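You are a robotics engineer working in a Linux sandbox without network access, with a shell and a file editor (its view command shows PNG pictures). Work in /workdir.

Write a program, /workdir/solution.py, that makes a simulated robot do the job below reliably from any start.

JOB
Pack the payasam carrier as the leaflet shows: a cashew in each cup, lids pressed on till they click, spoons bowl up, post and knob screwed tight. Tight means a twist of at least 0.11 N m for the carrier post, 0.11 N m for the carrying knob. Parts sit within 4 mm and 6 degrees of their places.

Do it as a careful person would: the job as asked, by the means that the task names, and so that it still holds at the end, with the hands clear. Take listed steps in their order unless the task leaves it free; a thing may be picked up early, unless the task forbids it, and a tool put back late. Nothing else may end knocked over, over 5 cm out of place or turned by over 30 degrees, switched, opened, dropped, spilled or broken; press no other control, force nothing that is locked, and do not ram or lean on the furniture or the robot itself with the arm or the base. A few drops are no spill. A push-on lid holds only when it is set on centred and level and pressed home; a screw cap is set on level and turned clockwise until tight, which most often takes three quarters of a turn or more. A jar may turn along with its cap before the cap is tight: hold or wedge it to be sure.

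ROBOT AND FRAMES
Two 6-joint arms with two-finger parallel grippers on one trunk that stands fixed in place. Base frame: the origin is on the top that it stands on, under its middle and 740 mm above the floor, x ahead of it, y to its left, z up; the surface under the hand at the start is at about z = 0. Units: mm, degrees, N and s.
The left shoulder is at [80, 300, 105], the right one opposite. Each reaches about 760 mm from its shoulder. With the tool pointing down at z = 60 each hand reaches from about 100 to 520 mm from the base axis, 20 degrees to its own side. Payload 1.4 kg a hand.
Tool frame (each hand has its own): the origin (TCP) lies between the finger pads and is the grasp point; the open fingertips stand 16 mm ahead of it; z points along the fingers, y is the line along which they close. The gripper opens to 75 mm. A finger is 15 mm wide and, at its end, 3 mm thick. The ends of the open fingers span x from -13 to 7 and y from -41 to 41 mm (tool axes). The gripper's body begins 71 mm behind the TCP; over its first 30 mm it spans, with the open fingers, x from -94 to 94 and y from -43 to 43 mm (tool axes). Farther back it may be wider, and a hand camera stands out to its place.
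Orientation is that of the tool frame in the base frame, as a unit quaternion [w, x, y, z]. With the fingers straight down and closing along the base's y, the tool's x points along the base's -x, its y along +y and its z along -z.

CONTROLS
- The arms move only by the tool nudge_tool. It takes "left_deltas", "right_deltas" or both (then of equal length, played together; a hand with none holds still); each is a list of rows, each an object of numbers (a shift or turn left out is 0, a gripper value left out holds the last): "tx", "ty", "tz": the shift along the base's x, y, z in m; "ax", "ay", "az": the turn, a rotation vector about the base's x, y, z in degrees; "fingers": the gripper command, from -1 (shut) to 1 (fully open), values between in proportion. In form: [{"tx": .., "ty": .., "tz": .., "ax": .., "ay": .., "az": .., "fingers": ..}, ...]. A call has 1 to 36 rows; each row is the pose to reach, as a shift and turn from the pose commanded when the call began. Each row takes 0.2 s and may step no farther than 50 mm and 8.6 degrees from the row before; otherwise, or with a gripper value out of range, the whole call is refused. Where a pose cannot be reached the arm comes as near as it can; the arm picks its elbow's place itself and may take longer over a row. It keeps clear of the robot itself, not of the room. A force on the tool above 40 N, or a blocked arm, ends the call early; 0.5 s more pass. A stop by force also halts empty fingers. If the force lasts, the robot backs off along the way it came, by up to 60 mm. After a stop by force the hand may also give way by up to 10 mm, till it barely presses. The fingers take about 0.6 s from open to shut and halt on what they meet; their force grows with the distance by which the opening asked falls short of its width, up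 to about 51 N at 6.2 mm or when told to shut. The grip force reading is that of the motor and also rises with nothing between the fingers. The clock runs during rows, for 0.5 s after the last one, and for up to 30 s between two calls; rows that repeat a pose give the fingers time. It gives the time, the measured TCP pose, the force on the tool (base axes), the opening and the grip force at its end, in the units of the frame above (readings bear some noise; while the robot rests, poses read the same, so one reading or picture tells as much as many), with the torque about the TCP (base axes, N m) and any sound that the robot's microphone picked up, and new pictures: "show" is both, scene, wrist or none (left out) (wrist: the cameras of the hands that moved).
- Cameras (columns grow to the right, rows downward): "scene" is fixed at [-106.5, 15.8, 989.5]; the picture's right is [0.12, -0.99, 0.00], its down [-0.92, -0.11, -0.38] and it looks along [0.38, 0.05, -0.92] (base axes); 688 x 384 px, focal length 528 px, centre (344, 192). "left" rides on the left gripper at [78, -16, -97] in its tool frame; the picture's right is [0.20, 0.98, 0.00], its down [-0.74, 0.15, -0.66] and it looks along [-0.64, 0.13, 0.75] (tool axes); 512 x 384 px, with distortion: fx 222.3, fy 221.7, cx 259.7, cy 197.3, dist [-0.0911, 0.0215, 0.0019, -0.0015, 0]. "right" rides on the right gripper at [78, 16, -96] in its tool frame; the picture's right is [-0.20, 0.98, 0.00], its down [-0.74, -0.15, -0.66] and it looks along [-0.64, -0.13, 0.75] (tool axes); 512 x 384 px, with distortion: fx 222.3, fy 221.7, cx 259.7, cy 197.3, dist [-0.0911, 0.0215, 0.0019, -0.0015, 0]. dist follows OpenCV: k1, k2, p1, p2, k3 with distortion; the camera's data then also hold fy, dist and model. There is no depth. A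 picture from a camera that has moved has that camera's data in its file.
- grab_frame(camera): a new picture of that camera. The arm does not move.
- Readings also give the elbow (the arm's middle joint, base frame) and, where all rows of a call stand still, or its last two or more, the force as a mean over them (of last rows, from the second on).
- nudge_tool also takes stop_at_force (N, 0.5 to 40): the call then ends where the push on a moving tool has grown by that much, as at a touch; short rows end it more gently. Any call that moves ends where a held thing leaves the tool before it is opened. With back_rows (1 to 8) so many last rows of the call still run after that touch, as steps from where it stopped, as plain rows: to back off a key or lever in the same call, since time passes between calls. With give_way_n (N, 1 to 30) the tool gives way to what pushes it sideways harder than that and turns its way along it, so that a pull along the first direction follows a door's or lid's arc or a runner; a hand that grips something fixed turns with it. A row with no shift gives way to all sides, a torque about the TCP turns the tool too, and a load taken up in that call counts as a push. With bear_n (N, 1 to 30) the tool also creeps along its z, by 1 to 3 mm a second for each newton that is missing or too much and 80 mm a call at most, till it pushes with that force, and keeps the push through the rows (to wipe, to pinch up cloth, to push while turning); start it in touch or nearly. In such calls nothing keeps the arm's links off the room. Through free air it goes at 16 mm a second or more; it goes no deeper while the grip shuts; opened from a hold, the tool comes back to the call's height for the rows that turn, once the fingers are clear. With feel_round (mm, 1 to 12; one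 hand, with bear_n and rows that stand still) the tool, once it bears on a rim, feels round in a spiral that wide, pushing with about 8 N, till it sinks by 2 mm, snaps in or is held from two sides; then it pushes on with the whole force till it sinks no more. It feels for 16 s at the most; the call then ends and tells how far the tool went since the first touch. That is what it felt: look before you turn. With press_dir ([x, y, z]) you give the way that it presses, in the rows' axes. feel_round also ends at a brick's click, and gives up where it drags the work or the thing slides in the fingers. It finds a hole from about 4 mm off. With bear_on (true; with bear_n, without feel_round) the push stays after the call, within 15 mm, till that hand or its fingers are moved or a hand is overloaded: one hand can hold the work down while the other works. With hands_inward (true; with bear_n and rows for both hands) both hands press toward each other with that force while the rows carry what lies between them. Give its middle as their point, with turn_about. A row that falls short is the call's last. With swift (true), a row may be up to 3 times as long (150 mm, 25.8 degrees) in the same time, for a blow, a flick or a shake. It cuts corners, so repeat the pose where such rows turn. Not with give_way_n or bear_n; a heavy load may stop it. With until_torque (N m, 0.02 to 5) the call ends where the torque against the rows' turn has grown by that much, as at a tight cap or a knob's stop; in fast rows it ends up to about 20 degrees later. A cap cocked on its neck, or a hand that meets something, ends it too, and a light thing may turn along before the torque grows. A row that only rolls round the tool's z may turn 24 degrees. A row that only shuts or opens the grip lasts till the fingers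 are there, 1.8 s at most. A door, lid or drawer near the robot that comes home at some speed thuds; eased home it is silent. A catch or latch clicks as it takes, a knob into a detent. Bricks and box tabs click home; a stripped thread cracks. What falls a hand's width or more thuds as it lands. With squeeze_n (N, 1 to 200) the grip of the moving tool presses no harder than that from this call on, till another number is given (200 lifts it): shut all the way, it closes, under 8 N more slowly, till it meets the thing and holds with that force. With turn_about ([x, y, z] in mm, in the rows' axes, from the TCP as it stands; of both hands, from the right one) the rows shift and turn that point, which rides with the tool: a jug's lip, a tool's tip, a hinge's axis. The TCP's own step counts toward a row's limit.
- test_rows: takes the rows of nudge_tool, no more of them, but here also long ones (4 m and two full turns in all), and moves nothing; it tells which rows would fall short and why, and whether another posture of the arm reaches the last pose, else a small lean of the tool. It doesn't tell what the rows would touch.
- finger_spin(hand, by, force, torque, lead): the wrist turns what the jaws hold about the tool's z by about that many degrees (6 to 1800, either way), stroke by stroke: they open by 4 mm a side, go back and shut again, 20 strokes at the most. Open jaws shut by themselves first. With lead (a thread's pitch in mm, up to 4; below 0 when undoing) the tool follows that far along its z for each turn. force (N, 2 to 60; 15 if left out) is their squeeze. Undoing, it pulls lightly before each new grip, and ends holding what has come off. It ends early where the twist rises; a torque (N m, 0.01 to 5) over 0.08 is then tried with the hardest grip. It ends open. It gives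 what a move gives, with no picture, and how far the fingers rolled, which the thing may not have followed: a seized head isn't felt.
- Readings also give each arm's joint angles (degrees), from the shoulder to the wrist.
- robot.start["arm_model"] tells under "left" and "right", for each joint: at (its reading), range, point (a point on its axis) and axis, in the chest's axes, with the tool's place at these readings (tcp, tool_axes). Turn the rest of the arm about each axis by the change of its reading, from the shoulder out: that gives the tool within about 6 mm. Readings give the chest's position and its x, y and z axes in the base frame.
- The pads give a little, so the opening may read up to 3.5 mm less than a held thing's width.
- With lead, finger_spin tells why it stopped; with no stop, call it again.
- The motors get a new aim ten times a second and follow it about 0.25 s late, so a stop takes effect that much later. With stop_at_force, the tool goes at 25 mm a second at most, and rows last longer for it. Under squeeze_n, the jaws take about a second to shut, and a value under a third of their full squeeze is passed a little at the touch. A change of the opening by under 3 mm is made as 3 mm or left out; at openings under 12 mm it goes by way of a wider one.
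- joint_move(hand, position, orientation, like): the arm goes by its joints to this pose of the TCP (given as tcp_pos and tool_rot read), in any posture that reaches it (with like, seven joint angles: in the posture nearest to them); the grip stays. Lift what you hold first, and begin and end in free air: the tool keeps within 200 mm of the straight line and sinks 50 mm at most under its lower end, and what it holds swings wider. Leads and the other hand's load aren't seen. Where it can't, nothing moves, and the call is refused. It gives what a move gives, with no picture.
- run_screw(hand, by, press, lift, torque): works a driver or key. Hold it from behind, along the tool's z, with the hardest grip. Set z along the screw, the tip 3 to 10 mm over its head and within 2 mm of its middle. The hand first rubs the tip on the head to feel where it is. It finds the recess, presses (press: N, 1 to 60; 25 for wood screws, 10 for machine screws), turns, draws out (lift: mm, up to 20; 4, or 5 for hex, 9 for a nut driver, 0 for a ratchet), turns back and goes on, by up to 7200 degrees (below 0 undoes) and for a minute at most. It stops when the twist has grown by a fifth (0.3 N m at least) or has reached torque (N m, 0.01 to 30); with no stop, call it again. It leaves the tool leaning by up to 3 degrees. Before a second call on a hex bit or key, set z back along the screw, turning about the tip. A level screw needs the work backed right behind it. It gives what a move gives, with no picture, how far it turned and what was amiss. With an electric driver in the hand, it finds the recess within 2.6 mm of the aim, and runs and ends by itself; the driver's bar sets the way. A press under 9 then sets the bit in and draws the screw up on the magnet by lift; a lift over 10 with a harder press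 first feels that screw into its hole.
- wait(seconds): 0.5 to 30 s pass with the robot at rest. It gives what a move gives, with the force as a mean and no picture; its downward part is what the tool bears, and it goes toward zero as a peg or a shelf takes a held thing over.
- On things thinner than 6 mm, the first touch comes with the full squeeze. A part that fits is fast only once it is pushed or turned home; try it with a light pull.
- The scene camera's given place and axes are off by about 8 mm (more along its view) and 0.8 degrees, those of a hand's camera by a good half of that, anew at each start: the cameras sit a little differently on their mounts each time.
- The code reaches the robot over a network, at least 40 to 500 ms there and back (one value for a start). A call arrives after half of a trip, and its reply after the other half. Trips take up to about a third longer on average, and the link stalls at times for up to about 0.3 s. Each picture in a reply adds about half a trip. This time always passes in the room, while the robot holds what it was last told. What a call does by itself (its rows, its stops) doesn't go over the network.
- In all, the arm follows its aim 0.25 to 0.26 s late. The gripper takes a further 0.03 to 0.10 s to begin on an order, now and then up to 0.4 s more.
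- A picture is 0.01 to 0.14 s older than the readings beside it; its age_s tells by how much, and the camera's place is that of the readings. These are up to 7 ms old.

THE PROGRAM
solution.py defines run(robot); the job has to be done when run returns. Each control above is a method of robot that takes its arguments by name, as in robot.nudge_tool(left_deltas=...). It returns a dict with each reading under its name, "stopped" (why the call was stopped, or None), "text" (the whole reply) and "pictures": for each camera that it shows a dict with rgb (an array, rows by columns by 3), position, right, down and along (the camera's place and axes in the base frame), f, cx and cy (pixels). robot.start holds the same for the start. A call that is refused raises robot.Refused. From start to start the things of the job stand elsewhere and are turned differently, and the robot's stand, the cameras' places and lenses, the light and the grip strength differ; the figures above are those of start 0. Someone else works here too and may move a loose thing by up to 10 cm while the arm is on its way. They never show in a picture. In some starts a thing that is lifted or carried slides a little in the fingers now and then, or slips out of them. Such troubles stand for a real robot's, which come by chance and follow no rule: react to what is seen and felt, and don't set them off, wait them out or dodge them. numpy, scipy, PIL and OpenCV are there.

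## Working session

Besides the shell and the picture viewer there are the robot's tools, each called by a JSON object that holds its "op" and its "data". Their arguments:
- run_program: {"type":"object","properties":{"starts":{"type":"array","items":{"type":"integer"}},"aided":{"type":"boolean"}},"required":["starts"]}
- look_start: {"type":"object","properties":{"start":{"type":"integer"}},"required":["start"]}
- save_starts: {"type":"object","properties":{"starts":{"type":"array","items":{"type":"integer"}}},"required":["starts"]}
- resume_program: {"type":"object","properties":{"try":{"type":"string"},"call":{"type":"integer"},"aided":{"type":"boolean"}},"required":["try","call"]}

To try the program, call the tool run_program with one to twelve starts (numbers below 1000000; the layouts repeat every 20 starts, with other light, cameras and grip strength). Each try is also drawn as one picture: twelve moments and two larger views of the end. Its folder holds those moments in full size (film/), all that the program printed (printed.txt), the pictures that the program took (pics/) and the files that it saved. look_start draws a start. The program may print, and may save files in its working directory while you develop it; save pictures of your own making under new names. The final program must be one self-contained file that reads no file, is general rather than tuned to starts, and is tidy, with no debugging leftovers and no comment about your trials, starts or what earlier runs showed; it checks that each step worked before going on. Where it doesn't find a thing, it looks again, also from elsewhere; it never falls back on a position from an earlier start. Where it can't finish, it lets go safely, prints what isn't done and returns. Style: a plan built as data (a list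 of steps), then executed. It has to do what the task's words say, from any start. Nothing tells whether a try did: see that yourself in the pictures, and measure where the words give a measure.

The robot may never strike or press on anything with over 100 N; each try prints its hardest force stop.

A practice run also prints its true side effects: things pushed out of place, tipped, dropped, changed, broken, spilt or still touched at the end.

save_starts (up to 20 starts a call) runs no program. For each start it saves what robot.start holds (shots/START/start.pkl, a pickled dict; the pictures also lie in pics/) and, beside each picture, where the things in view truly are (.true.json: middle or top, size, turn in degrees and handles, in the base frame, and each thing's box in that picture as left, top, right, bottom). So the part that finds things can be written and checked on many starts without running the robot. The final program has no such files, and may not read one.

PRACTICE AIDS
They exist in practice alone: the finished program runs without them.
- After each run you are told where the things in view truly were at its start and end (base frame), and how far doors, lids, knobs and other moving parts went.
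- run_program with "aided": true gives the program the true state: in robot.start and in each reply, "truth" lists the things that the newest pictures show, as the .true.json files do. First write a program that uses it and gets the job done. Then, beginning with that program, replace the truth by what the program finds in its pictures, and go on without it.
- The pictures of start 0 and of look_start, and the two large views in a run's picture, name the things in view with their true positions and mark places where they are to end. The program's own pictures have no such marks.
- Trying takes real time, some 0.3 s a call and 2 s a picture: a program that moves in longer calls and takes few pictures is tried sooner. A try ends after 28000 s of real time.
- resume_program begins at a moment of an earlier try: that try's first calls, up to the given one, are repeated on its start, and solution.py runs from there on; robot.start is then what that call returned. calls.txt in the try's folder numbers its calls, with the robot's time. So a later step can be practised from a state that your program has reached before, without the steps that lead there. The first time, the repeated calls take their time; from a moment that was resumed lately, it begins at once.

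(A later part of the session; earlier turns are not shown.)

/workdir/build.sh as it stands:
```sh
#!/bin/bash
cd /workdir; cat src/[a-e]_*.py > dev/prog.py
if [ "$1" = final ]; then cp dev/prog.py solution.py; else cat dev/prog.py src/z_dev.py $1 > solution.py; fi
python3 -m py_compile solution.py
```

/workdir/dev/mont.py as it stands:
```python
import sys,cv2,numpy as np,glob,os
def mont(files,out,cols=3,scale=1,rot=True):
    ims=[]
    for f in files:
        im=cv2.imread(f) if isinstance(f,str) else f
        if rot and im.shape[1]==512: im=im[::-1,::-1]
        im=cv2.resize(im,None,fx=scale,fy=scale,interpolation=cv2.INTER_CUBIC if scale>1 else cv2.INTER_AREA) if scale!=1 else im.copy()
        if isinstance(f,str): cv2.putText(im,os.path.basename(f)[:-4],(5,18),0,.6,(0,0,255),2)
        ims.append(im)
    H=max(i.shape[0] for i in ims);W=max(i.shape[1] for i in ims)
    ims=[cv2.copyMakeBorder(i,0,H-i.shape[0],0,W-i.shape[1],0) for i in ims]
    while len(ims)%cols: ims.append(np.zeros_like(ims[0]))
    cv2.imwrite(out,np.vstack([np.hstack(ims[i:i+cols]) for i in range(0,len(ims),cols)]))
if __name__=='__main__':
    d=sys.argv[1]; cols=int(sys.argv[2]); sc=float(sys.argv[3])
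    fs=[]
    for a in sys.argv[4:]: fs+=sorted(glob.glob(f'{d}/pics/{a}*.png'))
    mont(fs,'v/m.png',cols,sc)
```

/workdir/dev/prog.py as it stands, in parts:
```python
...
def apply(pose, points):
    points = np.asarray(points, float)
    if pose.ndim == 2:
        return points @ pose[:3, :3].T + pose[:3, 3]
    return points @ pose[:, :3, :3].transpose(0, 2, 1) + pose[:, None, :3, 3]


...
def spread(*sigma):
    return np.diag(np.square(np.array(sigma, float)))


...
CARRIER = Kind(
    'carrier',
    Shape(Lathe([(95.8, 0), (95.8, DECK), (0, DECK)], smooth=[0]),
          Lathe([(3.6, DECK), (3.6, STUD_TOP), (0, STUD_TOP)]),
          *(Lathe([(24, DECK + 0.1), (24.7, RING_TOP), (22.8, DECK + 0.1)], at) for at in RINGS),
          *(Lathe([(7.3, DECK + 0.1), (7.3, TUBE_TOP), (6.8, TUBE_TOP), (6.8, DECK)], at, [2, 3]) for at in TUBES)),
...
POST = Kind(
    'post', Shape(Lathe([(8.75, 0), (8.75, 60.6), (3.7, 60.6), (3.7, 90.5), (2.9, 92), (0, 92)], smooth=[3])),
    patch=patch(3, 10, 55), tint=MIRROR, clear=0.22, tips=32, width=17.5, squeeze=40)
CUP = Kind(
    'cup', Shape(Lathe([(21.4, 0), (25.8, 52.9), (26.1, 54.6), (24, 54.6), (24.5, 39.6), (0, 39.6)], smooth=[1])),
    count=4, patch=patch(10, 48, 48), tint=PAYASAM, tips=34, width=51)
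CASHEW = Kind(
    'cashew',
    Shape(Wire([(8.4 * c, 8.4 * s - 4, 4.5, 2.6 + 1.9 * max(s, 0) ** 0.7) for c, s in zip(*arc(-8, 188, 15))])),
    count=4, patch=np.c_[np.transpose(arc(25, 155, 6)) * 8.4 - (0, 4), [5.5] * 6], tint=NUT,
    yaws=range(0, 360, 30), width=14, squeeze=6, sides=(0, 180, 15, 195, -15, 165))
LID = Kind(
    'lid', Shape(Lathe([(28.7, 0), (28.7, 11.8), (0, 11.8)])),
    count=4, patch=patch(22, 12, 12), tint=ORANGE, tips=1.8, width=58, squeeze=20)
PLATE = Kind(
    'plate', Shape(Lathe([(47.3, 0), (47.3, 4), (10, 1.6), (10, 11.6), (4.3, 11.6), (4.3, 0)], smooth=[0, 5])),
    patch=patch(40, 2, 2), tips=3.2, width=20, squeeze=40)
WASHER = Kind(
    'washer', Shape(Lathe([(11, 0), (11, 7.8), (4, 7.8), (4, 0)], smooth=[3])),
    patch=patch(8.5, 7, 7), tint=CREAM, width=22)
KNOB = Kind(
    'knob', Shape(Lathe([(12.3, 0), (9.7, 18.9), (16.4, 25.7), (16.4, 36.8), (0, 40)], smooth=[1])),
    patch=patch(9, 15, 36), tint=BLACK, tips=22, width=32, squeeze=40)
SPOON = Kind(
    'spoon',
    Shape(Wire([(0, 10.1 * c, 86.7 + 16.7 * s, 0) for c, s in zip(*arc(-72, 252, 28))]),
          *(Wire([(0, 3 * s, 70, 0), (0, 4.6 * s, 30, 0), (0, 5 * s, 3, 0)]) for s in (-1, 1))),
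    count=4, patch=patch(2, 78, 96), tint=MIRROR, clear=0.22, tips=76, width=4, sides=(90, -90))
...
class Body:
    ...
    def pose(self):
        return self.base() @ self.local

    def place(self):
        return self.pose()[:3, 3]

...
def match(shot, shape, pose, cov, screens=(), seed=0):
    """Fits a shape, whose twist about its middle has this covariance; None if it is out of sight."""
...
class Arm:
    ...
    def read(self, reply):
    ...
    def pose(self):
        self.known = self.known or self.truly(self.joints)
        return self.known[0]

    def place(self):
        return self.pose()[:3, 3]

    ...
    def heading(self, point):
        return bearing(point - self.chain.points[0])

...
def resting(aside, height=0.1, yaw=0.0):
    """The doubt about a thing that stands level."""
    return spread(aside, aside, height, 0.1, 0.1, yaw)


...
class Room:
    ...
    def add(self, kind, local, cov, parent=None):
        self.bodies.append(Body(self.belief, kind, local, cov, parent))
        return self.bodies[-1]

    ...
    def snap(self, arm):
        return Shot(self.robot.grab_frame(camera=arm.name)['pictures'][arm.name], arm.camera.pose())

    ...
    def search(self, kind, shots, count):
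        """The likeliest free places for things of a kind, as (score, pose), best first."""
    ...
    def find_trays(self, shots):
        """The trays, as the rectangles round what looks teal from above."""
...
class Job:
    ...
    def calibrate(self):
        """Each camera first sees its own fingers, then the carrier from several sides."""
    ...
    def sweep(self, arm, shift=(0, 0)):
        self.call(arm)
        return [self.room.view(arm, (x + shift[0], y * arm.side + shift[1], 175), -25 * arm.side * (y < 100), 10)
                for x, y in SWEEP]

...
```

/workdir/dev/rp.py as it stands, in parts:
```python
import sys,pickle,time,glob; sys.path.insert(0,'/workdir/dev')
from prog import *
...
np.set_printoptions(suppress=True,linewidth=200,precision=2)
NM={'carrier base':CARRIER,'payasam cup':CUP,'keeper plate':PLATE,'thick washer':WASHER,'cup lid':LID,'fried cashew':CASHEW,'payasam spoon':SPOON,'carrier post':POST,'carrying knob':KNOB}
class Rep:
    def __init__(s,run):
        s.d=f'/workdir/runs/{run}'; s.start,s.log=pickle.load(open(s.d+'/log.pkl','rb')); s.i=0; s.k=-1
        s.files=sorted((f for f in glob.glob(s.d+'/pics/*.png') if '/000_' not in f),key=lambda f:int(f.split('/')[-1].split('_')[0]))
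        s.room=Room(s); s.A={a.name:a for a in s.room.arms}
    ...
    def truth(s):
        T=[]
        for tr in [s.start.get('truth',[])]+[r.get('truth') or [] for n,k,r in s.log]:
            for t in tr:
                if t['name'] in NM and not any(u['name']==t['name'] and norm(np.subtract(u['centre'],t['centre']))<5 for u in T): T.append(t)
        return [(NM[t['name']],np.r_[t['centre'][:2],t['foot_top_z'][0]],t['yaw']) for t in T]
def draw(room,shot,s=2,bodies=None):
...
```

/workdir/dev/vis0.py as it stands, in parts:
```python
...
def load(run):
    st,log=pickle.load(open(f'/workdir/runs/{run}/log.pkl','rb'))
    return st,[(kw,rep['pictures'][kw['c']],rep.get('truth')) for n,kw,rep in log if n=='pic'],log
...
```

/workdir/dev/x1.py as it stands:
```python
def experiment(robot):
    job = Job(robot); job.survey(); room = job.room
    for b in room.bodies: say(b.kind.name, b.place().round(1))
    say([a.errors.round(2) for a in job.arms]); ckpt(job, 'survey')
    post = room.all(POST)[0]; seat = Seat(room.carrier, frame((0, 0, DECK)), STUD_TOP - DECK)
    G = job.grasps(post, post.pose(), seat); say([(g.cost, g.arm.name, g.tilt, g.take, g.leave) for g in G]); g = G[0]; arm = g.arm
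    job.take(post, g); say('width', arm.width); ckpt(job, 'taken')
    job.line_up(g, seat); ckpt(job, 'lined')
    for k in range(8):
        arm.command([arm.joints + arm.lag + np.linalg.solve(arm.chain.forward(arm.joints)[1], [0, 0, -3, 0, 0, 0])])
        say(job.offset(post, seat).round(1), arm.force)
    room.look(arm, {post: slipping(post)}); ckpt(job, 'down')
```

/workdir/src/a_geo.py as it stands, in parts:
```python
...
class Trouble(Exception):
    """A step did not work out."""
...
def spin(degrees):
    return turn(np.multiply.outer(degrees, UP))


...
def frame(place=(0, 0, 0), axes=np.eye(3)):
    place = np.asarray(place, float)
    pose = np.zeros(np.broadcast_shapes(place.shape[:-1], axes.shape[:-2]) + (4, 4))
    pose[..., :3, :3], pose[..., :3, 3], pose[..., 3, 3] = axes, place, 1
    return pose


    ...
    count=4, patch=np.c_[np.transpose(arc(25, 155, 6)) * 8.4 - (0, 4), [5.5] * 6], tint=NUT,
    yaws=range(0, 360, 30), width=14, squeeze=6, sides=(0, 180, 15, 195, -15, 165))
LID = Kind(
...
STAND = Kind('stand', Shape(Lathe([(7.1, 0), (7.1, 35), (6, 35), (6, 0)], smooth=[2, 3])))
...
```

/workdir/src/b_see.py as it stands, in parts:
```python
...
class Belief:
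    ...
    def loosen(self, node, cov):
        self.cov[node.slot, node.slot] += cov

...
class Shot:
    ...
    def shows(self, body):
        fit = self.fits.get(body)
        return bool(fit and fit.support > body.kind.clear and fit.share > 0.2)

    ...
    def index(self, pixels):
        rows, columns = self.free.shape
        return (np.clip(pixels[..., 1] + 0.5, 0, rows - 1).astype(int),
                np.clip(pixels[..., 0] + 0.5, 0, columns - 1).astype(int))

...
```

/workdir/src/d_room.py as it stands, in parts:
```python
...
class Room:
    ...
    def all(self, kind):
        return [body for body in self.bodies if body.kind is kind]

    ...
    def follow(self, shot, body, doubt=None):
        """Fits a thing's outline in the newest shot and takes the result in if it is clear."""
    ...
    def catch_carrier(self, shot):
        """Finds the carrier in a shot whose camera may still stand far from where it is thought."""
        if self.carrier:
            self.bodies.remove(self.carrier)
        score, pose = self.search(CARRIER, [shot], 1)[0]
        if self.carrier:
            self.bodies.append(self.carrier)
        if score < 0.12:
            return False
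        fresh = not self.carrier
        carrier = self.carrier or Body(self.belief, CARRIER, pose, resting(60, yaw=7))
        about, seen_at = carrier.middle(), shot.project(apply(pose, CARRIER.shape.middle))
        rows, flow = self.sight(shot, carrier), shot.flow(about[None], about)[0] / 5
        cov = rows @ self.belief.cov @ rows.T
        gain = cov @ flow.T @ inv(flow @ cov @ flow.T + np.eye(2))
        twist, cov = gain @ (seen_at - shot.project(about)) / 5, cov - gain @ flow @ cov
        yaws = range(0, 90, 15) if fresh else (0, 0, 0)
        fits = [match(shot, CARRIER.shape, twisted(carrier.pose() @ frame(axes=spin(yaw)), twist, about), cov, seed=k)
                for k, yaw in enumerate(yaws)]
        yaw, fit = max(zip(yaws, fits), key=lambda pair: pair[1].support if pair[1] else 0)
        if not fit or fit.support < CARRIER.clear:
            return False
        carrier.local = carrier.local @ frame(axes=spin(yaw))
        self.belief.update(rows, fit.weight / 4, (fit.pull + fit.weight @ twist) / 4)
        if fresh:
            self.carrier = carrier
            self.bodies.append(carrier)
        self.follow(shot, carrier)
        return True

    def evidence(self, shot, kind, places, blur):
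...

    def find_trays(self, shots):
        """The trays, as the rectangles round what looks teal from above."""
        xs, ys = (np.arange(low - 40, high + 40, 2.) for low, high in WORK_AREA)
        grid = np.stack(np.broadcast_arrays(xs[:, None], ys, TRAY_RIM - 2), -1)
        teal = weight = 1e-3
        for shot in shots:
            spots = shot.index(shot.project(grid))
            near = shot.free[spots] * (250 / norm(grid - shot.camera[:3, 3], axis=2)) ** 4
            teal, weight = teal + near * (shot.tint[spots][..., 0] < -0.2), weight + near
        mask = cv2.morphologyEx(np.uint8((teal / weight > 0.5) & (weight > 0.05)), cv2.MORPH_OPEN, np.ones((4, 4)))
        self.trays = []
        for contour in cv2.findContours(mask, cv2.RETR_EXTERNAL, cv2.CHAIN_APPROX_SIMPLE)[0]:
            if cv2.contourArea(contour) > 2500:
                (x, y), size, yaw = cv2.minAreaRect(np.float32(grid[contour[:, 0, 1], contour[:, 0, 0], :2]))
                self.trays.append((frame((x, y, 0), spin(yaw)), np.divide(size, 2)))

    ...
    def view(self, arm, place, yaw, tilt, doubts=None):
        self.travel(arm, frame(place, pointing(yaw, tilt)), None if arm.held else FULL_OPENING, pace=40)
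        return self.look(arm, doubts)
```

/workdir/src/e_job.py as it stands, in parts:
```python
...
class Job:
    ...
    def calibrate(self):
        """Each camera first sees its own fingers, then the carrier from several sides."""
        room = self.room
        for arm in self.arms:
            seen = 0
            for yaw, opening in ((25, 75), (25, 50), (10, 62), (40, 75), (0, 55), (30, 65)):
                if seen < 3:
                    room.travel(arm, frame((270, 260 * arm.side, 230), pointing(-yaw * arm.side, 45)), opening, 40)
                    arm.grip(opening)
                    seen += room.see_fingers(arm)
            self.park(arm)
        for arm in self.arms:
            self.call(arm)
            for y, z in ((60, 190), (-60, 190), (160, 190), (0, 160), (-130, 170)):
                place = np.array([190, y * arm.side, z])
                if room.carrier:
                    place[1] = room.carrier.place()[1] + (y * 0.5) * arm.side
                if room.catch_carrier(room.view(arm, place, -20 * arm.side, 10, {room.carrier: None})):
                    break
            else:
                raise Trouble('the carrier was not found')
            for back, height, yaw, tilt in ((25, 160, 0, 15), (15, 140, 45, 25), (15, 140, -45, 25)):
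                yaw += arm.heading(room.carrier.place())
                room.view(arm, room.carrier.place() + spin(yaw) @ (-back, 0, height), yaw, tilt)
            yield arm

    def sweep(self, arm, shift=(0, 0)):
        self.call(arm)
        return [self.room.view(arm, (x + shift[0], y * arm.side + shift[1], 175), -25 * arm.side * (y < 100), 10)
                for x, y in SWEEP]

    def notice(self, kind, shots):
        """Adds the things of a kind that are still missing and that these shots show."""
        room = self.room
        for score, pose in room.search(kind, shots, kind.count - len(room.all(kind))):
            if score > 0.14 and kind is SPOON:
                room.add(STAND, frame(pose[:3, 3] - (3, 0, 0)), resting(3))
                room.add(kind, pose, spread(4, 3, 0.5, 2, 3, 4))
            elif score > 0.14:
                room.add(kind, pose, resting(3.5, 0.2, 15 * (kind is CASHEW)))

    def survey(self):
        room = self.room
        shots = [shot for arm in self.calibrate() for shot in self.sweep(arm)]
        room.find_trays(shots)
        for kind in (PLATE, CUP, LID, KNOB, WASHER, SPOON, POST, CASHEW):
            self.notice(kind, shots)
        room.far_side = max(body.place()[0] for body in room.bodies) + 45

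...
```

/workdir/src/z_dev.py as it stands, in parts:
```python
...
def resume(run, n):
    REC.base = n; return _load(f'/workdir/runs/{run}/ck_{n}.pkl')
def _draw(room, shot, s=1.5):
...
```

View /workdir/v/m.png

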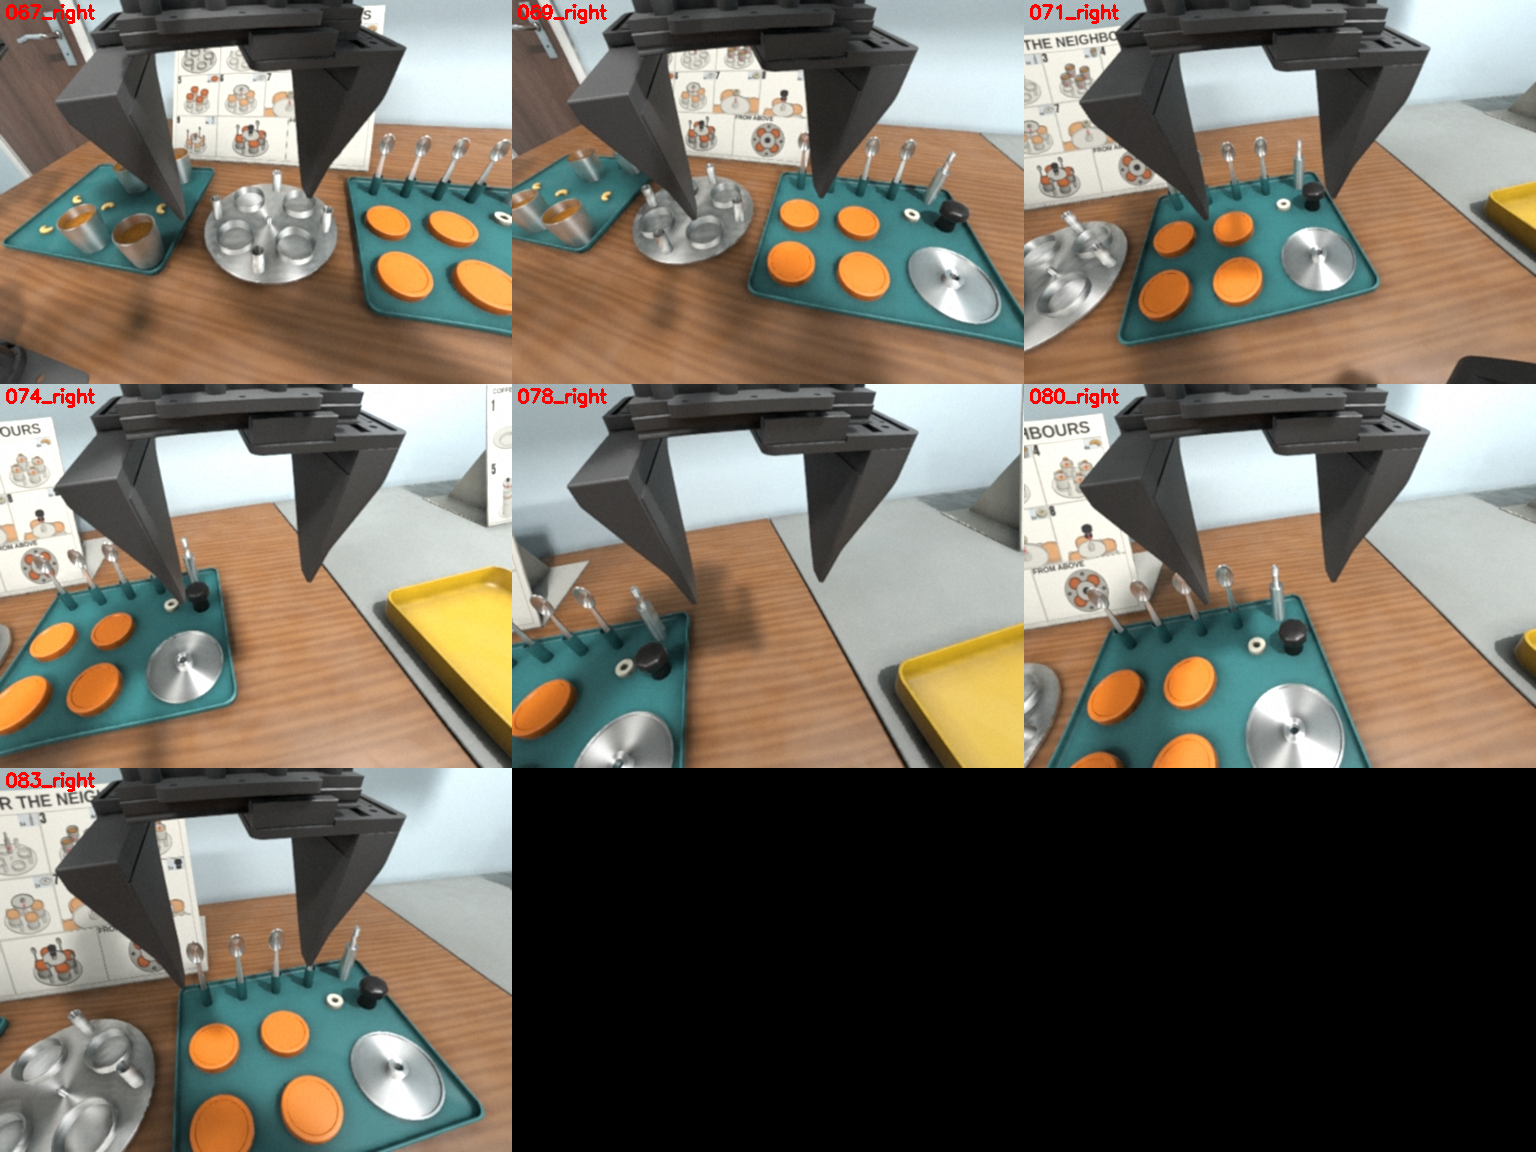

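```bash
cd /workdir; cat > dev/rp2.py <<'E'
import sys,pickle,time,glob,os; sys.path.insert(0,'/workdir/dev')
from prog import *
import prog
from mont import mont
np.set_printoptions(suppress=True,linewidth=200,precision=2)
NM={'carrier base':CARRIER,'payasam cup':CUP,'keeper plate':PLATE,'thick washer':WASHER,'cup lid':LID,'fried cashew':CASHEW,'payasam spoon':SPOON,'carrier post':POST,'carrying knob':KNOB}
class Replay:
    Refused=KeyError
    def __init__(s,run):
        s.d=f'/workdir/runs/{run}'; s.start,s.log=pickle.load(open(s.d+'/log.pkl','rb')); s.i=0; s.k=-1
        s.files=sorted((f for f in glob.glob(s.d+'/pics/*.png') if '/000_' not in f),key=lambda f:int(f.split('/')[-1].split('_')[0]))
    def __getattr__(s,name):
        if name.startswith('_'): raise AttributeError(name)
        def call(**kw):
            n,k,rep=s.log[s.i]; s.i+=1; assert n==name,(s.i,n,name)
            if n=='grab_frame':
                s.k+=1; c=kw['camera']; p=dict(rep['pictures'][c]); p['rgb']=cv2.imread(s.files[s.k])[:,:,::-1].copy(); return {**rep,'pictures':{c:p}}
            return rep
        return call
    def truth(s):
        T=[]
        for tr in [s.start.get('truth',[])]+[r.get('truth') or [] for n,k,r in s.log]:
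            for t in tr:
                if t['name'] in NM and not any(u['name']==t['name'] and norm(np.subtract(u['centre'],t['centre']))<5 for u in T): T.append(t)
        return [(NM[t['name']],np.r_[t['centre'][:2],t['foot_top_z'][0]],t['yaw']) for t in T]
E
cat > dev/t4.py <<'E'
from rp2 import *
def verify(room,kind,pose,shots,cov):
    out=[]
    for sh in shots:
        d=norm(apply(pose,kind.shape.middle)-sh.camera[:3,3])
        if d>400: continue
        f=match(sh,kind.shape,pose,cov,[(b.kind.shape,b.pose()) for b in room.bodies if len(b.kind.shape.bands) and norm(b.place()-pose[:3,3])<150])
        if f and f.share>.5: out.append((f.support,f.length,d))
    out=np.array(out).reshape(-1,3); w=out[:,1]**2
    return (out[:,0]*w).sum()/(w.sum()+1e-9),len(out)
for run_ in sys.argv[1:]:
    r=Replay(run_); job=Job(r); room=job.room; T=r.truth()
    shots=[s for a in job.calibrate() for s in job.sweep(a)]; room.find_trays(shots)
    off=room.carrier.place()-T[0][1]; print(run_)
    for k in (PLATE,CUP,LID,KNOB,WASHER,POST,SPOON,CASHEW):
        t0=time.time(); B=room.search(k,shots,k.count+2); o=[]
        for sc,p in B:
            d=[norm(p[:2,3]-off[:2]-q[:2]) for kk,q,y in T if kk is k]
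            if k in(POST,KNOB): d=[norm(p[:2,3]-off[:2]-[q for kk,q,y in T if kk is PLATE][0][:2]-((148,-17) if k is POST else (93,-24)))]
            o.append('%.2f/%.2f/%d(%.0f)'%(sc,*verify(room,k,p,shots,spread(3,3,1,*((2,3,4) if k is SPOON else (.3,.3,15*(k is CASHEW))))),min(d)))
        if k is not POST:
            for sc,p in B[:-2]: room.add(k,p,resting(3))
        print('  ',k.name,*o,'%.1fs'%(time.time()-t0))
E
export OMP_NUM_THREADS=1 OPENBLAS_NUM_THREADS=1; cd dev; python3 t4.py 008_start0 008_start9 & python3 t4.py 008_start12; wait
```

```text
008_start12
   plate 0.30/0.51/7(4) 0.08/0.07/2(298) 0.05/0.09/2(255) 0.7s
   cup 0.36/0.47/8(3) 0.34/0.49/5(3) 0.30/0.44/6(4) 0.30/0.46/7(4) 0.12/0.23/7(334) 0.09/0.17/7(311) 1.6s
   lid 0.41/0.66/7(3) 0.37/0.64/9(87) 0.36/0.68/6(84) 0.27/0.65/6(3) 0.06/0.10/4(613) 0.06/0.12/5(609) 1.1s
   knob 0.26/0.40/5(2) 0.08/0.15/1(759) 0.07/0.00/0(244) 1.3s
   washer 0.30/0.43/6(2) 0.09/0.10/2(365) 0.08/0.10/3(328) 0.9s
   post 0.21/0.36/3(1) 0.10/0.27/3(15) 0.10/0.33/3(16) 2.1s
   spoon 0.26/0.33/3(59) 0.25/0.51/4(1) 0.23/0.51/4(5) 0.21/0.44/4(1) 0.19/0.44/5(1) 0.16/0.25/5(207) 1.8s
   cashew 0.31/0.31/4(1) 0.29/0.37/5(1) 0.25/0.26/5(3) 0.10/0.08/1(5) 0.06/0.19/2(593) 0.06/0.08/1(666) 5.9s
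008_start0
   plate 0.24/0.56/7(4) 0.08/0.07/2(302) 0.07/0.16/6(519) 0.8s
   cup 0.47/0.57/6(1) 0.45/0.58/5(1) 0.41/0.55/5(0) 0.36/0.49/4(1) 0.15/0.20/5(294) 0.14/0.19/7(390) 1.5s
   lid 0.52/0.69/7(3) 0.51/0.69/7(0) 0.47/0.69/6(4) 0.42/0.69/8(84) 0.06/0.15/4(609) 0.05/0.13/4(607) 1.0s
   knob 0.25/0.44/7(1) 0.09/0.00/0(713) 0.07/0.00/0(252) 1.3s
   washer 0.28/0.39/6(3) 0.08/0.07/2(363) 0.08/0.03/3(319) 1.0s
   post 0.21/0.34/5(2) 0.12/0.26/6(16) 0.11/0.28/5(15) 2.2s
   spoon 0.27/0.41/4(3) 0.25/0.41/6(3) 0.24/0.30/5(58) 0.24/0.44/4(3) 0.23/0.40/6(2) 0.14/0.23/2(67) 1.9s
   cashew 0.32/0.39/7(2) 0.31/0.44/4(2) 0.30/0.47/6(0) 0.30/0.38/5(2) 0.07/0.13/3(840) 0.05/0.09/3(858) 5.8s
008_start9
   plate 0.28/0.54/4(20) 0.07/0.06/3(1019) 0.05/0.06/4(1013) 0.6s
   cup 0.27/0.47/8(10) 0.23/0.40/6(10) 0.17/0.36/7(14) 0.13/0.21/5(396) 0.11/0.36/5(15) 0.09/0.22/6(300) 1.4s
   lid 0.52/0.69/4(69) 0.51/0.69/6(74) 0.50/0.66/6(10) 0.08/0.32/1(204) 0.06/0.22/1(228) 0.06/0.08/1(491) 0.9s
   knob 0.26/0.47/2(22) 0.06/0.03/1(960) 0.05/0.12/5(998) 1.4s
   washer 0.29/0.42/4(18) 0.08/0.22/1(921) 0.06/0.08/1(923) 0.9s
   post 0.18/0.35/2(23) 0.10/0.33/2(19) 0.10/0.33/2(37) 1.9s
   spoon 0.24/0.44/4(15) 0.23/0.45/3(20) 0.23/0.22/6(337) 0.23/0.39/2(68) 0.20/0.19/6(325) 0.19/0.42/3(14) 1.7s
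   cashew 0.13/0.22/2(19) 0.13/0.21/3(17) 0.11/0.30/5(15) 0.09/0.22/7(22) 0.09/0.21/6(17) 0.07/0.00/0(165) 6.0s
```

```bash
cd /workdir; head -48 runs/008_start9/trace.txt; cat runs/008_start9/printed.txt | head -30; python3 - <<'E'
import sys; sys.path.insert(0,'dev')
from mont import *
fs=sorted(glob.glob('runs/008_start9/o_*.jpg'))
mont(fs[:8]+fs[12:20],'v/m.png',4,0.5,False)
E
```

```text
22   look l [0. 0. 0.]
24   look l [0. 0. 0.] carrier:0.11/0.8
26   look l [0. 0. 0.] carrier:0.06/0.8
28   look l [0. 0. 0.] carrier:0.09/0.8
30   look l [0. 0. 0.] carrier:0.10/0.9
32   look l [ 0.3  2.  -1.1] carrier:0.46/1.0>[8.2 7.3 0.  0.  0.  3.3]
34   look l [0. 0. 0.]
36   look l [0. 0. 0.]
38   look l [0. 0. 0.]
40   look l [0. 0. 0.]
42   look l [0. 0. 0.]
44   look l [ 0.5 -0.9  1.8] carrier:0.47/0.1>[ 6.6  6.1 -0.  -0.   0.1  2.7]
47   look r [-19.2  -3.2  -1. ] carrier:0.34/1.0>[16.2 -3.4  0.   0.   0.   1. ]
49   look r [ 7.8  1.6 -1. ] carrier:0.44/1.0>[ 3.7  0.1  0.  -0.   0.   0.6]
51   look r [ 5.1 -4.6  0.3] carrier:0.38/1.0>[ 7.3  2.4 -0.   0.  -0.   0.9]
53   look r [ 4.  -0.4  1.6] carrier:0.42/0.8>[ 2.6  0.2 -0.   0.   0.   0.5]
55   look r [ 0.3 -3.1 -0.3] carrier:0.45/0.9>[ 2.  -0.1 -0.   0.   0.   0.3]
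57   look r [ 5.9 -2.  -0.1] carrier:0.41/0.8>[ 1.7 -1.2  0.  -0.   0.   0.5]
59   look r [ 0.6 -0.3 -0.3] carrier:0.42/1.0
61   look r [-0.3  0.1 -0.2] carrier:0.45/0.9
63   look r [-0.3  0.3  0.2] carrier:0.45/1.0
65   look r [ 0.4 -0.   0.5] carrier:0.42/0.6
67   look r [-0.1  0.6  0.2] carrier:0.43/0.6
69   look r [-0.1  0.6 -0.3] carrier:0.43/0.9
71   look r [-0.1 -0.   0.4] carrier:0.42/1.0
71 carrier [ 313.9 -188.7   -0. ]
71 plate [ 245. -540.    4.]
71 cup [278. -35.   4.]
71 cup [383. -23.   4.]
71 cup [278.  73.   4.]
71 lid [ 239. -434.    4.]
71 lid [ 323. -440.    4.]
71 lid [ 329. -356.    4.]
71 lid [ 245. -353.    4.]
71 knob [ 336. -568.    4.]
71 washer [ 332. -510.    4.]
71 stand [ 391. -504.    4.]
71 spoon [ 394. -504.    4.]
71 stand [237. -62.   4.]
71 spoon [240. -62.   4.]
71 stand [ 381. -562.    4.]
71 spoon [ 384. -562.    4.]
71 stand [ 397. -456.    4.]
71 spoon [ 400. -456.    4.]
71 [array([[-0.21, -0.67, -0.52, -4.27,  2.5 ,  1.41],
       [ 0.  ,  0.52,  0.22,  0.98, -0.01,  0.  ],
       [ 0.13,  0.02, -0.  ,  0.08,  0.13,  0.07],
       [-0.  , -0.  , -0.  , -0.01, -0.  ,  0.  ]]), array([[-2.98, -0.25,  0.46,  0.7 , -0.21,  0.03],
Traceback (most recent call last):
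  File "solution.py", line 1239, in run
    try: globals().get('experiment', _run)(rec)
         ~~~~~~~~~~~~~~~~~~~~~~~~~~~~~~~~~^^^^^
  File "solution.py", line 1247, in experiment
    post = room.all(POST)[0]; seat = Seat(room.carrier, frame((0, 0, DECK)), STUD_TOP - DECK)
           ~~~~~~~~~~~~~~^^^
IndexError: list index out of range

real 80 cpu 18
```

View /workdir/v/m.png

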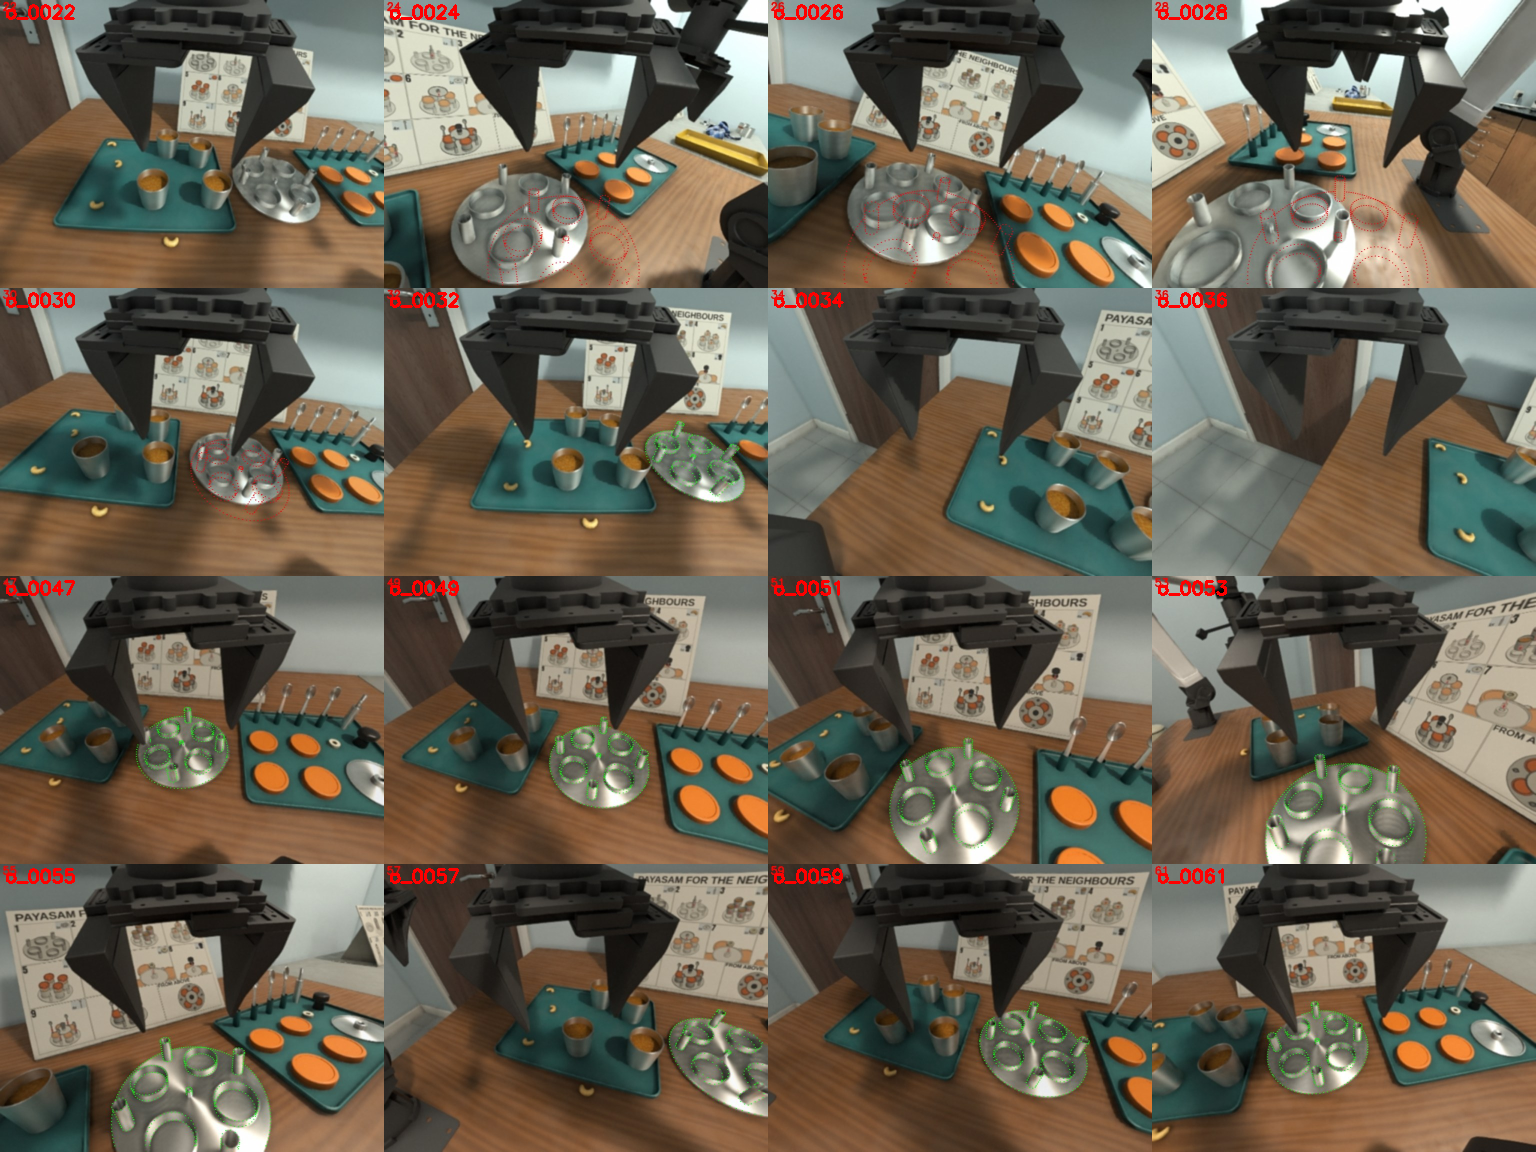

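```bash
cd /workdir; python3 - <<'E'
import re
def sub(f,a,b,n=1):
    s=open(f).read(); assert s.count(a)>=1,(f,a); open(f,'w').write(s.replace(a,b) if n==0 else s.replace(a,b,n))
sub('src/d_room.py',"""        self.follow(shot, carrier)
        return True
""","""        self.belief.loosen(shot.arm, spread(*[0.1] * 3, *[0.5] * 3, *[0] * 21))
        self.belief.loosen(carrier, resting(4, yaw=1))
        self.follow(shot, carrier)
        return shot.shows(carrier)
""")
sub('src/d_room.py',"""    def find_trays(self, shots):""","""    def backing(self, kind, pose, cov, shots):
        \"\"\"How well a thing's outline fits, over all the shots that would show it at this pose.\"\"\"
        screens = [(body.kind.shape, body.pose()) for body in self.bodies
                   if len(body.kind.shape.bands) and norm(body.place() - pose[:3, 3]) < 150]
        fits = [match(shot, kind.shape, pose, cov, screens) for shot in shots
                if norm(shot.camera[:3, 3] - pose[:3, 3]) < 420]
        fits = [fit for fit in fits if fit and fit.share > 0.5]
        return sum(fit.support * fit.length ** 2 for fit in fits) / (sum(fit.length ** 2 for fit in fits) + 1)

    def find_trays(self, shots):""")
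s=open('src/e_job.py').read()
a=s.index("        for arm in self.arms:\n            self.call(arm)\n            for y, z in"); b=s.index("    def sweep(")
s=s[:a]+'''        for arm in self.arms:
            self.call(arm)
            for y, z in ((60, 190), (-60, 190), (160, 190), (0, 160), (-130, 170)):
                place = np.array([190, y * arm.side, z])
                if room.carrier:
                    place[1] = room.carrier.place()[1] + (y * 0.5) * arm.side
                if room.catch_carrier(room.view(arm, place, -20 * arm.side, 10)):
                    break
            else:
                raise Trouble('the carrier was not found')
            seen = 0
            for back, height, yaw, tilt in ((60, 190, 0, 15), (15, 140, 45, 25), (15, 140, -45, 25),
                                            (25, 150, 0, 20), (40, 170, 25, 15), (40, 170, -25, 15)):
                if seen < 3:
                    yaw += arm.heading(room.carrier.place())
                    shot = room.view(arm, room.carrier.place() + spin(yaw) @ (-back, 0, height), yaw, tilt)
                    seen += shot.shows(room.carrier) or room.catch_carrier(shot)
            yield arm

'''+s[b:]
a=s.index("        for score, pose in room.search(kind, shots, kind.count"); b=s.index("    def survey(")
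s=s[:a]+'''        cov = spread(4, 3, 0.5, 2, 3, 4) if kind is SPOON else resting(3.5, 0.2, 15 * (kind is CASHEW))
        missing = kind.count - len(room.all(kind))
        found = [(score, room.backing(kind, pose, cov, shots), pose)
                 for score, pose in room.search(kind, shots, missing + 1 if missing else 0) if score > 0.09]
        for score, support, pose in sorted(found, key=lambda f: -f[0] * f[1])[:missing]:
            if support > kind.clear and score * support > 0.04:
                room.add(kind, pose, cov)
                if kind is SPOON:
                    room.add(STAND, frame(pose[:3, 3] - (3, 0, 0)), resting(3))

'''+s[b:]
s=s.replace("WASHER, SPOON, POST, CASHEW","WASHER, POST, SPOON, CASHEW")
open('src/e_job.py','w').write(s)
sub('src/a_geo.py',"yaws=range(0, 360, 30), width=14","yaws=range(0, 360, 30), clear=0.22, width=14")
E
./build.sh dev/x1.py
```

```text
(no output)
```

{"op": "run_program", "data": {"starts": [0,9,12], "aided": true}}

```text
start 0: the program ran to its end; ended at 144 s after 103 calls; force stops 0; side effects: pc post is still touched; picture: runs/009_start0/film.png
truly, at the start (base frame, mm): carrier base middle [315.0, 70.0, 22.0], turned -90.0 degrees; payasam cup middle [228.0, 220.0, 32.0], turned -132.0 degrees; payasam spoon middle [414.0, -90.0, 56.0], turned -90.0 degrees; payasam cup middle [231.0, 319.0, 32.0], turned 126.0 degrees; fried cashew middle [300.0, 354.0, 9.0], turned -56.0 degrees; payasam spoon middle [414.0, -140.0, 56.0], turned -90.0 degrees; payasam cup middle [406.0, 261.0, 32.0], turned -168.0 degrees; fried cashew middle [306.0, 434.0, 9.0], turned 56.0 degrees; payasam spoon middle [414.0, -190.0, 56.0], turned -90.0 degrees; payasam cup middle [364.0,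 337.0, 32.0], turned 93.0 degrees; fried cashew middle [313.0, 249.0, 9.0], turned 26.0 degrees; payasam spoon middle [414.0, -240.0, 56.0], turned -90.0 degrees; keeper plate middle [265.0, -283.0, 10.0], turned 90.0 degrees; thick washer middle [368.0, -262.0, 8.0], turned -164.0 degrees; cup lid middle [253.0, -95.0, 10.0], turned 90.0 degrees; cup lid middle [253.0, -180.0, 10.0], turned 90.0 degrees
truly, at the end (base frame, mm): carrier base middle [315.0, 70.0, 22.0], turned -90.0 degrees; payasam cup middle [228.0, 220.0, 32.0], turned -132.0 degrees; fried cashew middle [232.0, 426.0, 9.0], turned 93.0 degrees; payasam spoon middle [414.0, -90.0, 56.0], turned -90.0 degrees; payasam cup middle [231.0, 319.0, 32.0], turned 126.0 degrees; fried cashew middle [300.0, 354.0, 9.0], turned -56.0 degrees; payasam spoon middle [414.0, -140.0, 56.0], turned -90.0 degrees; payasam cup middle [406.0, 261.0, 32.0], turned -168.0 degrees; fried cashew middle [306.0, 434.0, 9.0], turned 56.0 degrees; payasam spoon middle [414.0, -190.0, 56.0], turned -90.0 degrees; payasam cup middle [364.0, 337.0, 32.0], turned 93.0 degrees; fried cashew middle [313.0, 249.0, 9.0], turned 26.0 degrees; payasam spoon middle [414.0, -240.0, 56.0], turned -90.0 degrees; keeper plate middle [265.0, -283.0, 10.0], turned 90.0 degrees; cup lid middle [253.0, -95.0, 10.0], turned 90.0 degrees; cup lid middle [253.0, -180.0, 10.0], turned 90.0 degrees
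real 125 cpu 23

start 9: the program ran to its end; ended at 160 s after 106 calls; force stops 0; side effects: pc post is still touched; picture: runs/009_start9/film.png
truly, at the start (base frame, mm): carrier base middle [315.0, -180.0, 22.0], turned -90.0 degrees; payasam cup middle [269.0, -28.0, 32.0], turned -107.0 degrees; payasam spoon middle [416.0, -342.0, 56.0], turned -91.0 degrees; payasam cup middle [265.0, 80.0, 32.0], turned 90.0 degrees; fried cashew middle [351.0, 169.0, 9.0], turned -157.0 degrees; payasam spoon middle [416.0, -392.0, 56.0], turned -91.0 degrees; payasam cup middle [375.0, -10.0, 32.0], turned 90.0 degrees; fried cashew middle [192.0, 46.0, 5.0], turned 89.0 degrees; payasam spoon middle [415.0, -442.0, 56.0], turned -91.0 degrees; payasam cup middle [403.0, 64.0, 32.0], turned -152.0 degrees; fried cashew middle [420.0, 205.0, 9.0], turned -97.0 degrees; payasam spoon middle [415.0, -492.0, 56.0], turned -91.0 degrees; keeper plate middle [266.0, -533.0, 10.0], turned 89.0 degrees; thick washer middle [351.0, -499.0, 8.0], turned 89.0 degrees; cup lid middle [256.0, -345.0, 10.0], turned 89.0 degrees; cup lid middle [255.0, -430.0, 10.0], turned 89.0 degrees
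truly, at the end (base frame, mm): carrier base middle [314.0, -181.0, 22.0], turned -90.0 degrees; payasam cup middle [269.0, -28.0, 32.0], turned -107.0 degrees; fried cashew middle [247.0, 175.0, 9.0], turned 90.0 degrees; payasam spoon middle [416.0, -342.0, 56.0], turned -91.0 degrees; payasam cup middle [265.0, 80.0, 32.0], turned 90.0 degrees; fried cashew middle [351.0, 169.0, 9.0], turned -157.0 degrees; payasam spoon middle [416.0, -392.0, 56.0], turned -91.0 degrees; payasam cup middle [375.0, -10.0, 32.0], turned 90.0 degrees; payasam spoon middle [415.0, -442.0, 56.0], turned -91.0 degrees; payasam cup middle [403.0, 64.0, 32.0], turned -152.0 degrees; fried cashew middle [420.0, 205.0, 9.0], turned -97.0 degrees; payasam spoon middle [415.0, -492.0, 56.0], turned -91.0 degrees; keeper plate middle [266.0, -533.0, 10.0], turned 89.0 degrees; thick washer middle [351.0, -499.0, 8.0], turned 89.0 degrees; cup lid middle [256.0, -345.0, 10.0], turned 89.0 degrees; cup lid middle [255.0, -430.0, 10.0], turned 89.0 degrees
real 136 cpu 22

start 12: the program ran to its end; ended at 154 s after 102 calls; force stops 0; side effects: pc post is still touched; picture: runs/009_start12/film.png
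truly, at the start (base frame, mm): carrier base middle [315.0, 20.0, 22.0], turned -90.0 degrees; payasam cup middle [287.0, 192.0, 32.0], turned 122.0 degrees; payasam spoon middle [414.0, -140.0, 56.0], turned -90.0 degrees; payasam cup middle [265.0, 280.0, 32.0], turned 90.0 degrees; fried cashew middle [223.0, 341.0, 9.0], turned 4.0 degrees; payasam spoon middle [414.0, -190.0, 56.0], turned -90.0 degrees; payasam cup middle [375.0, 190.0, 32.0], turned 90.0 degrees; fried cashew middle [320.0, 304.0, 9.0], turned 25.0 degrees; payasam spoon middle [414.0, -240.0, 56.0], turned -90.0 degrees; payasam cup middle [375.0, 280.0, 32.0], turned 90.0 degrees; fried cashew middle [428.0, 318.0, 9.0], turned 134.0 degrees; payasam spoon middle [414.0, -290.0, 56.0], turned -90.0 degrees; keeper plate middle [265.0, -333.0, 10.0], turned 90.0 degrees; thick washer middle [350.0, -298.0, 8.0], turned 90.0 degrees; cup lid middle [253.0, -145.0, 10.0], turned 90.0 degrees; cup lid middle [253.0, -230.0, 10.0], turned 90.0 degrees
truly, at the end (base frame, mm): carrier base middle [315.0, 20.0, 22.0], turned -90.0 degrees; payasam cup middle [287.0, 192.0, 32.0], turned 122.0 degrees; fried cashew middle [247.0, 375.0, 9.0], turned 90.0 degrees; payasam spoon middle [414.0, -140.0, 56.0], turned -90.0 degrees; payasam cup middle [265.0, 280.0, 32.0], turned 90.0 degrees; fried cashew middle [223.0, 341.0, 9.0], turned 4.0 degrees; payasam spoon middle [414.0, -190.0, 56.0], turned -90.0 degrees; payasam cup middle [375.0, 190.0, 32.0], turned 90.0 degrees; fried cashew middle [320.0, 304.0, 9.0], turned 25.0 degrees; payasam spoon middle [414.0, -240.0, 56.0], turned -90.0 degrees; payasam cup middle [375.0, 280.0, 32.0], turned 90.0 degrees; fried cashew middle [428.0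, 318.0, 9.0], turned 134.0 degrees; payasam spoon middle [414.0, -290.0, 56.0], turned -90.0 degrees; cup lid middle [253.0, -145.0, 10.0], turned 90.0 degrees; cup lid middle [253.0, -230.0, 10.0], turned 90.0 degrees; cup lid middle [337.0, -145.0, 10.0], turned 90.0 degrees
real 130 cpu 23
```

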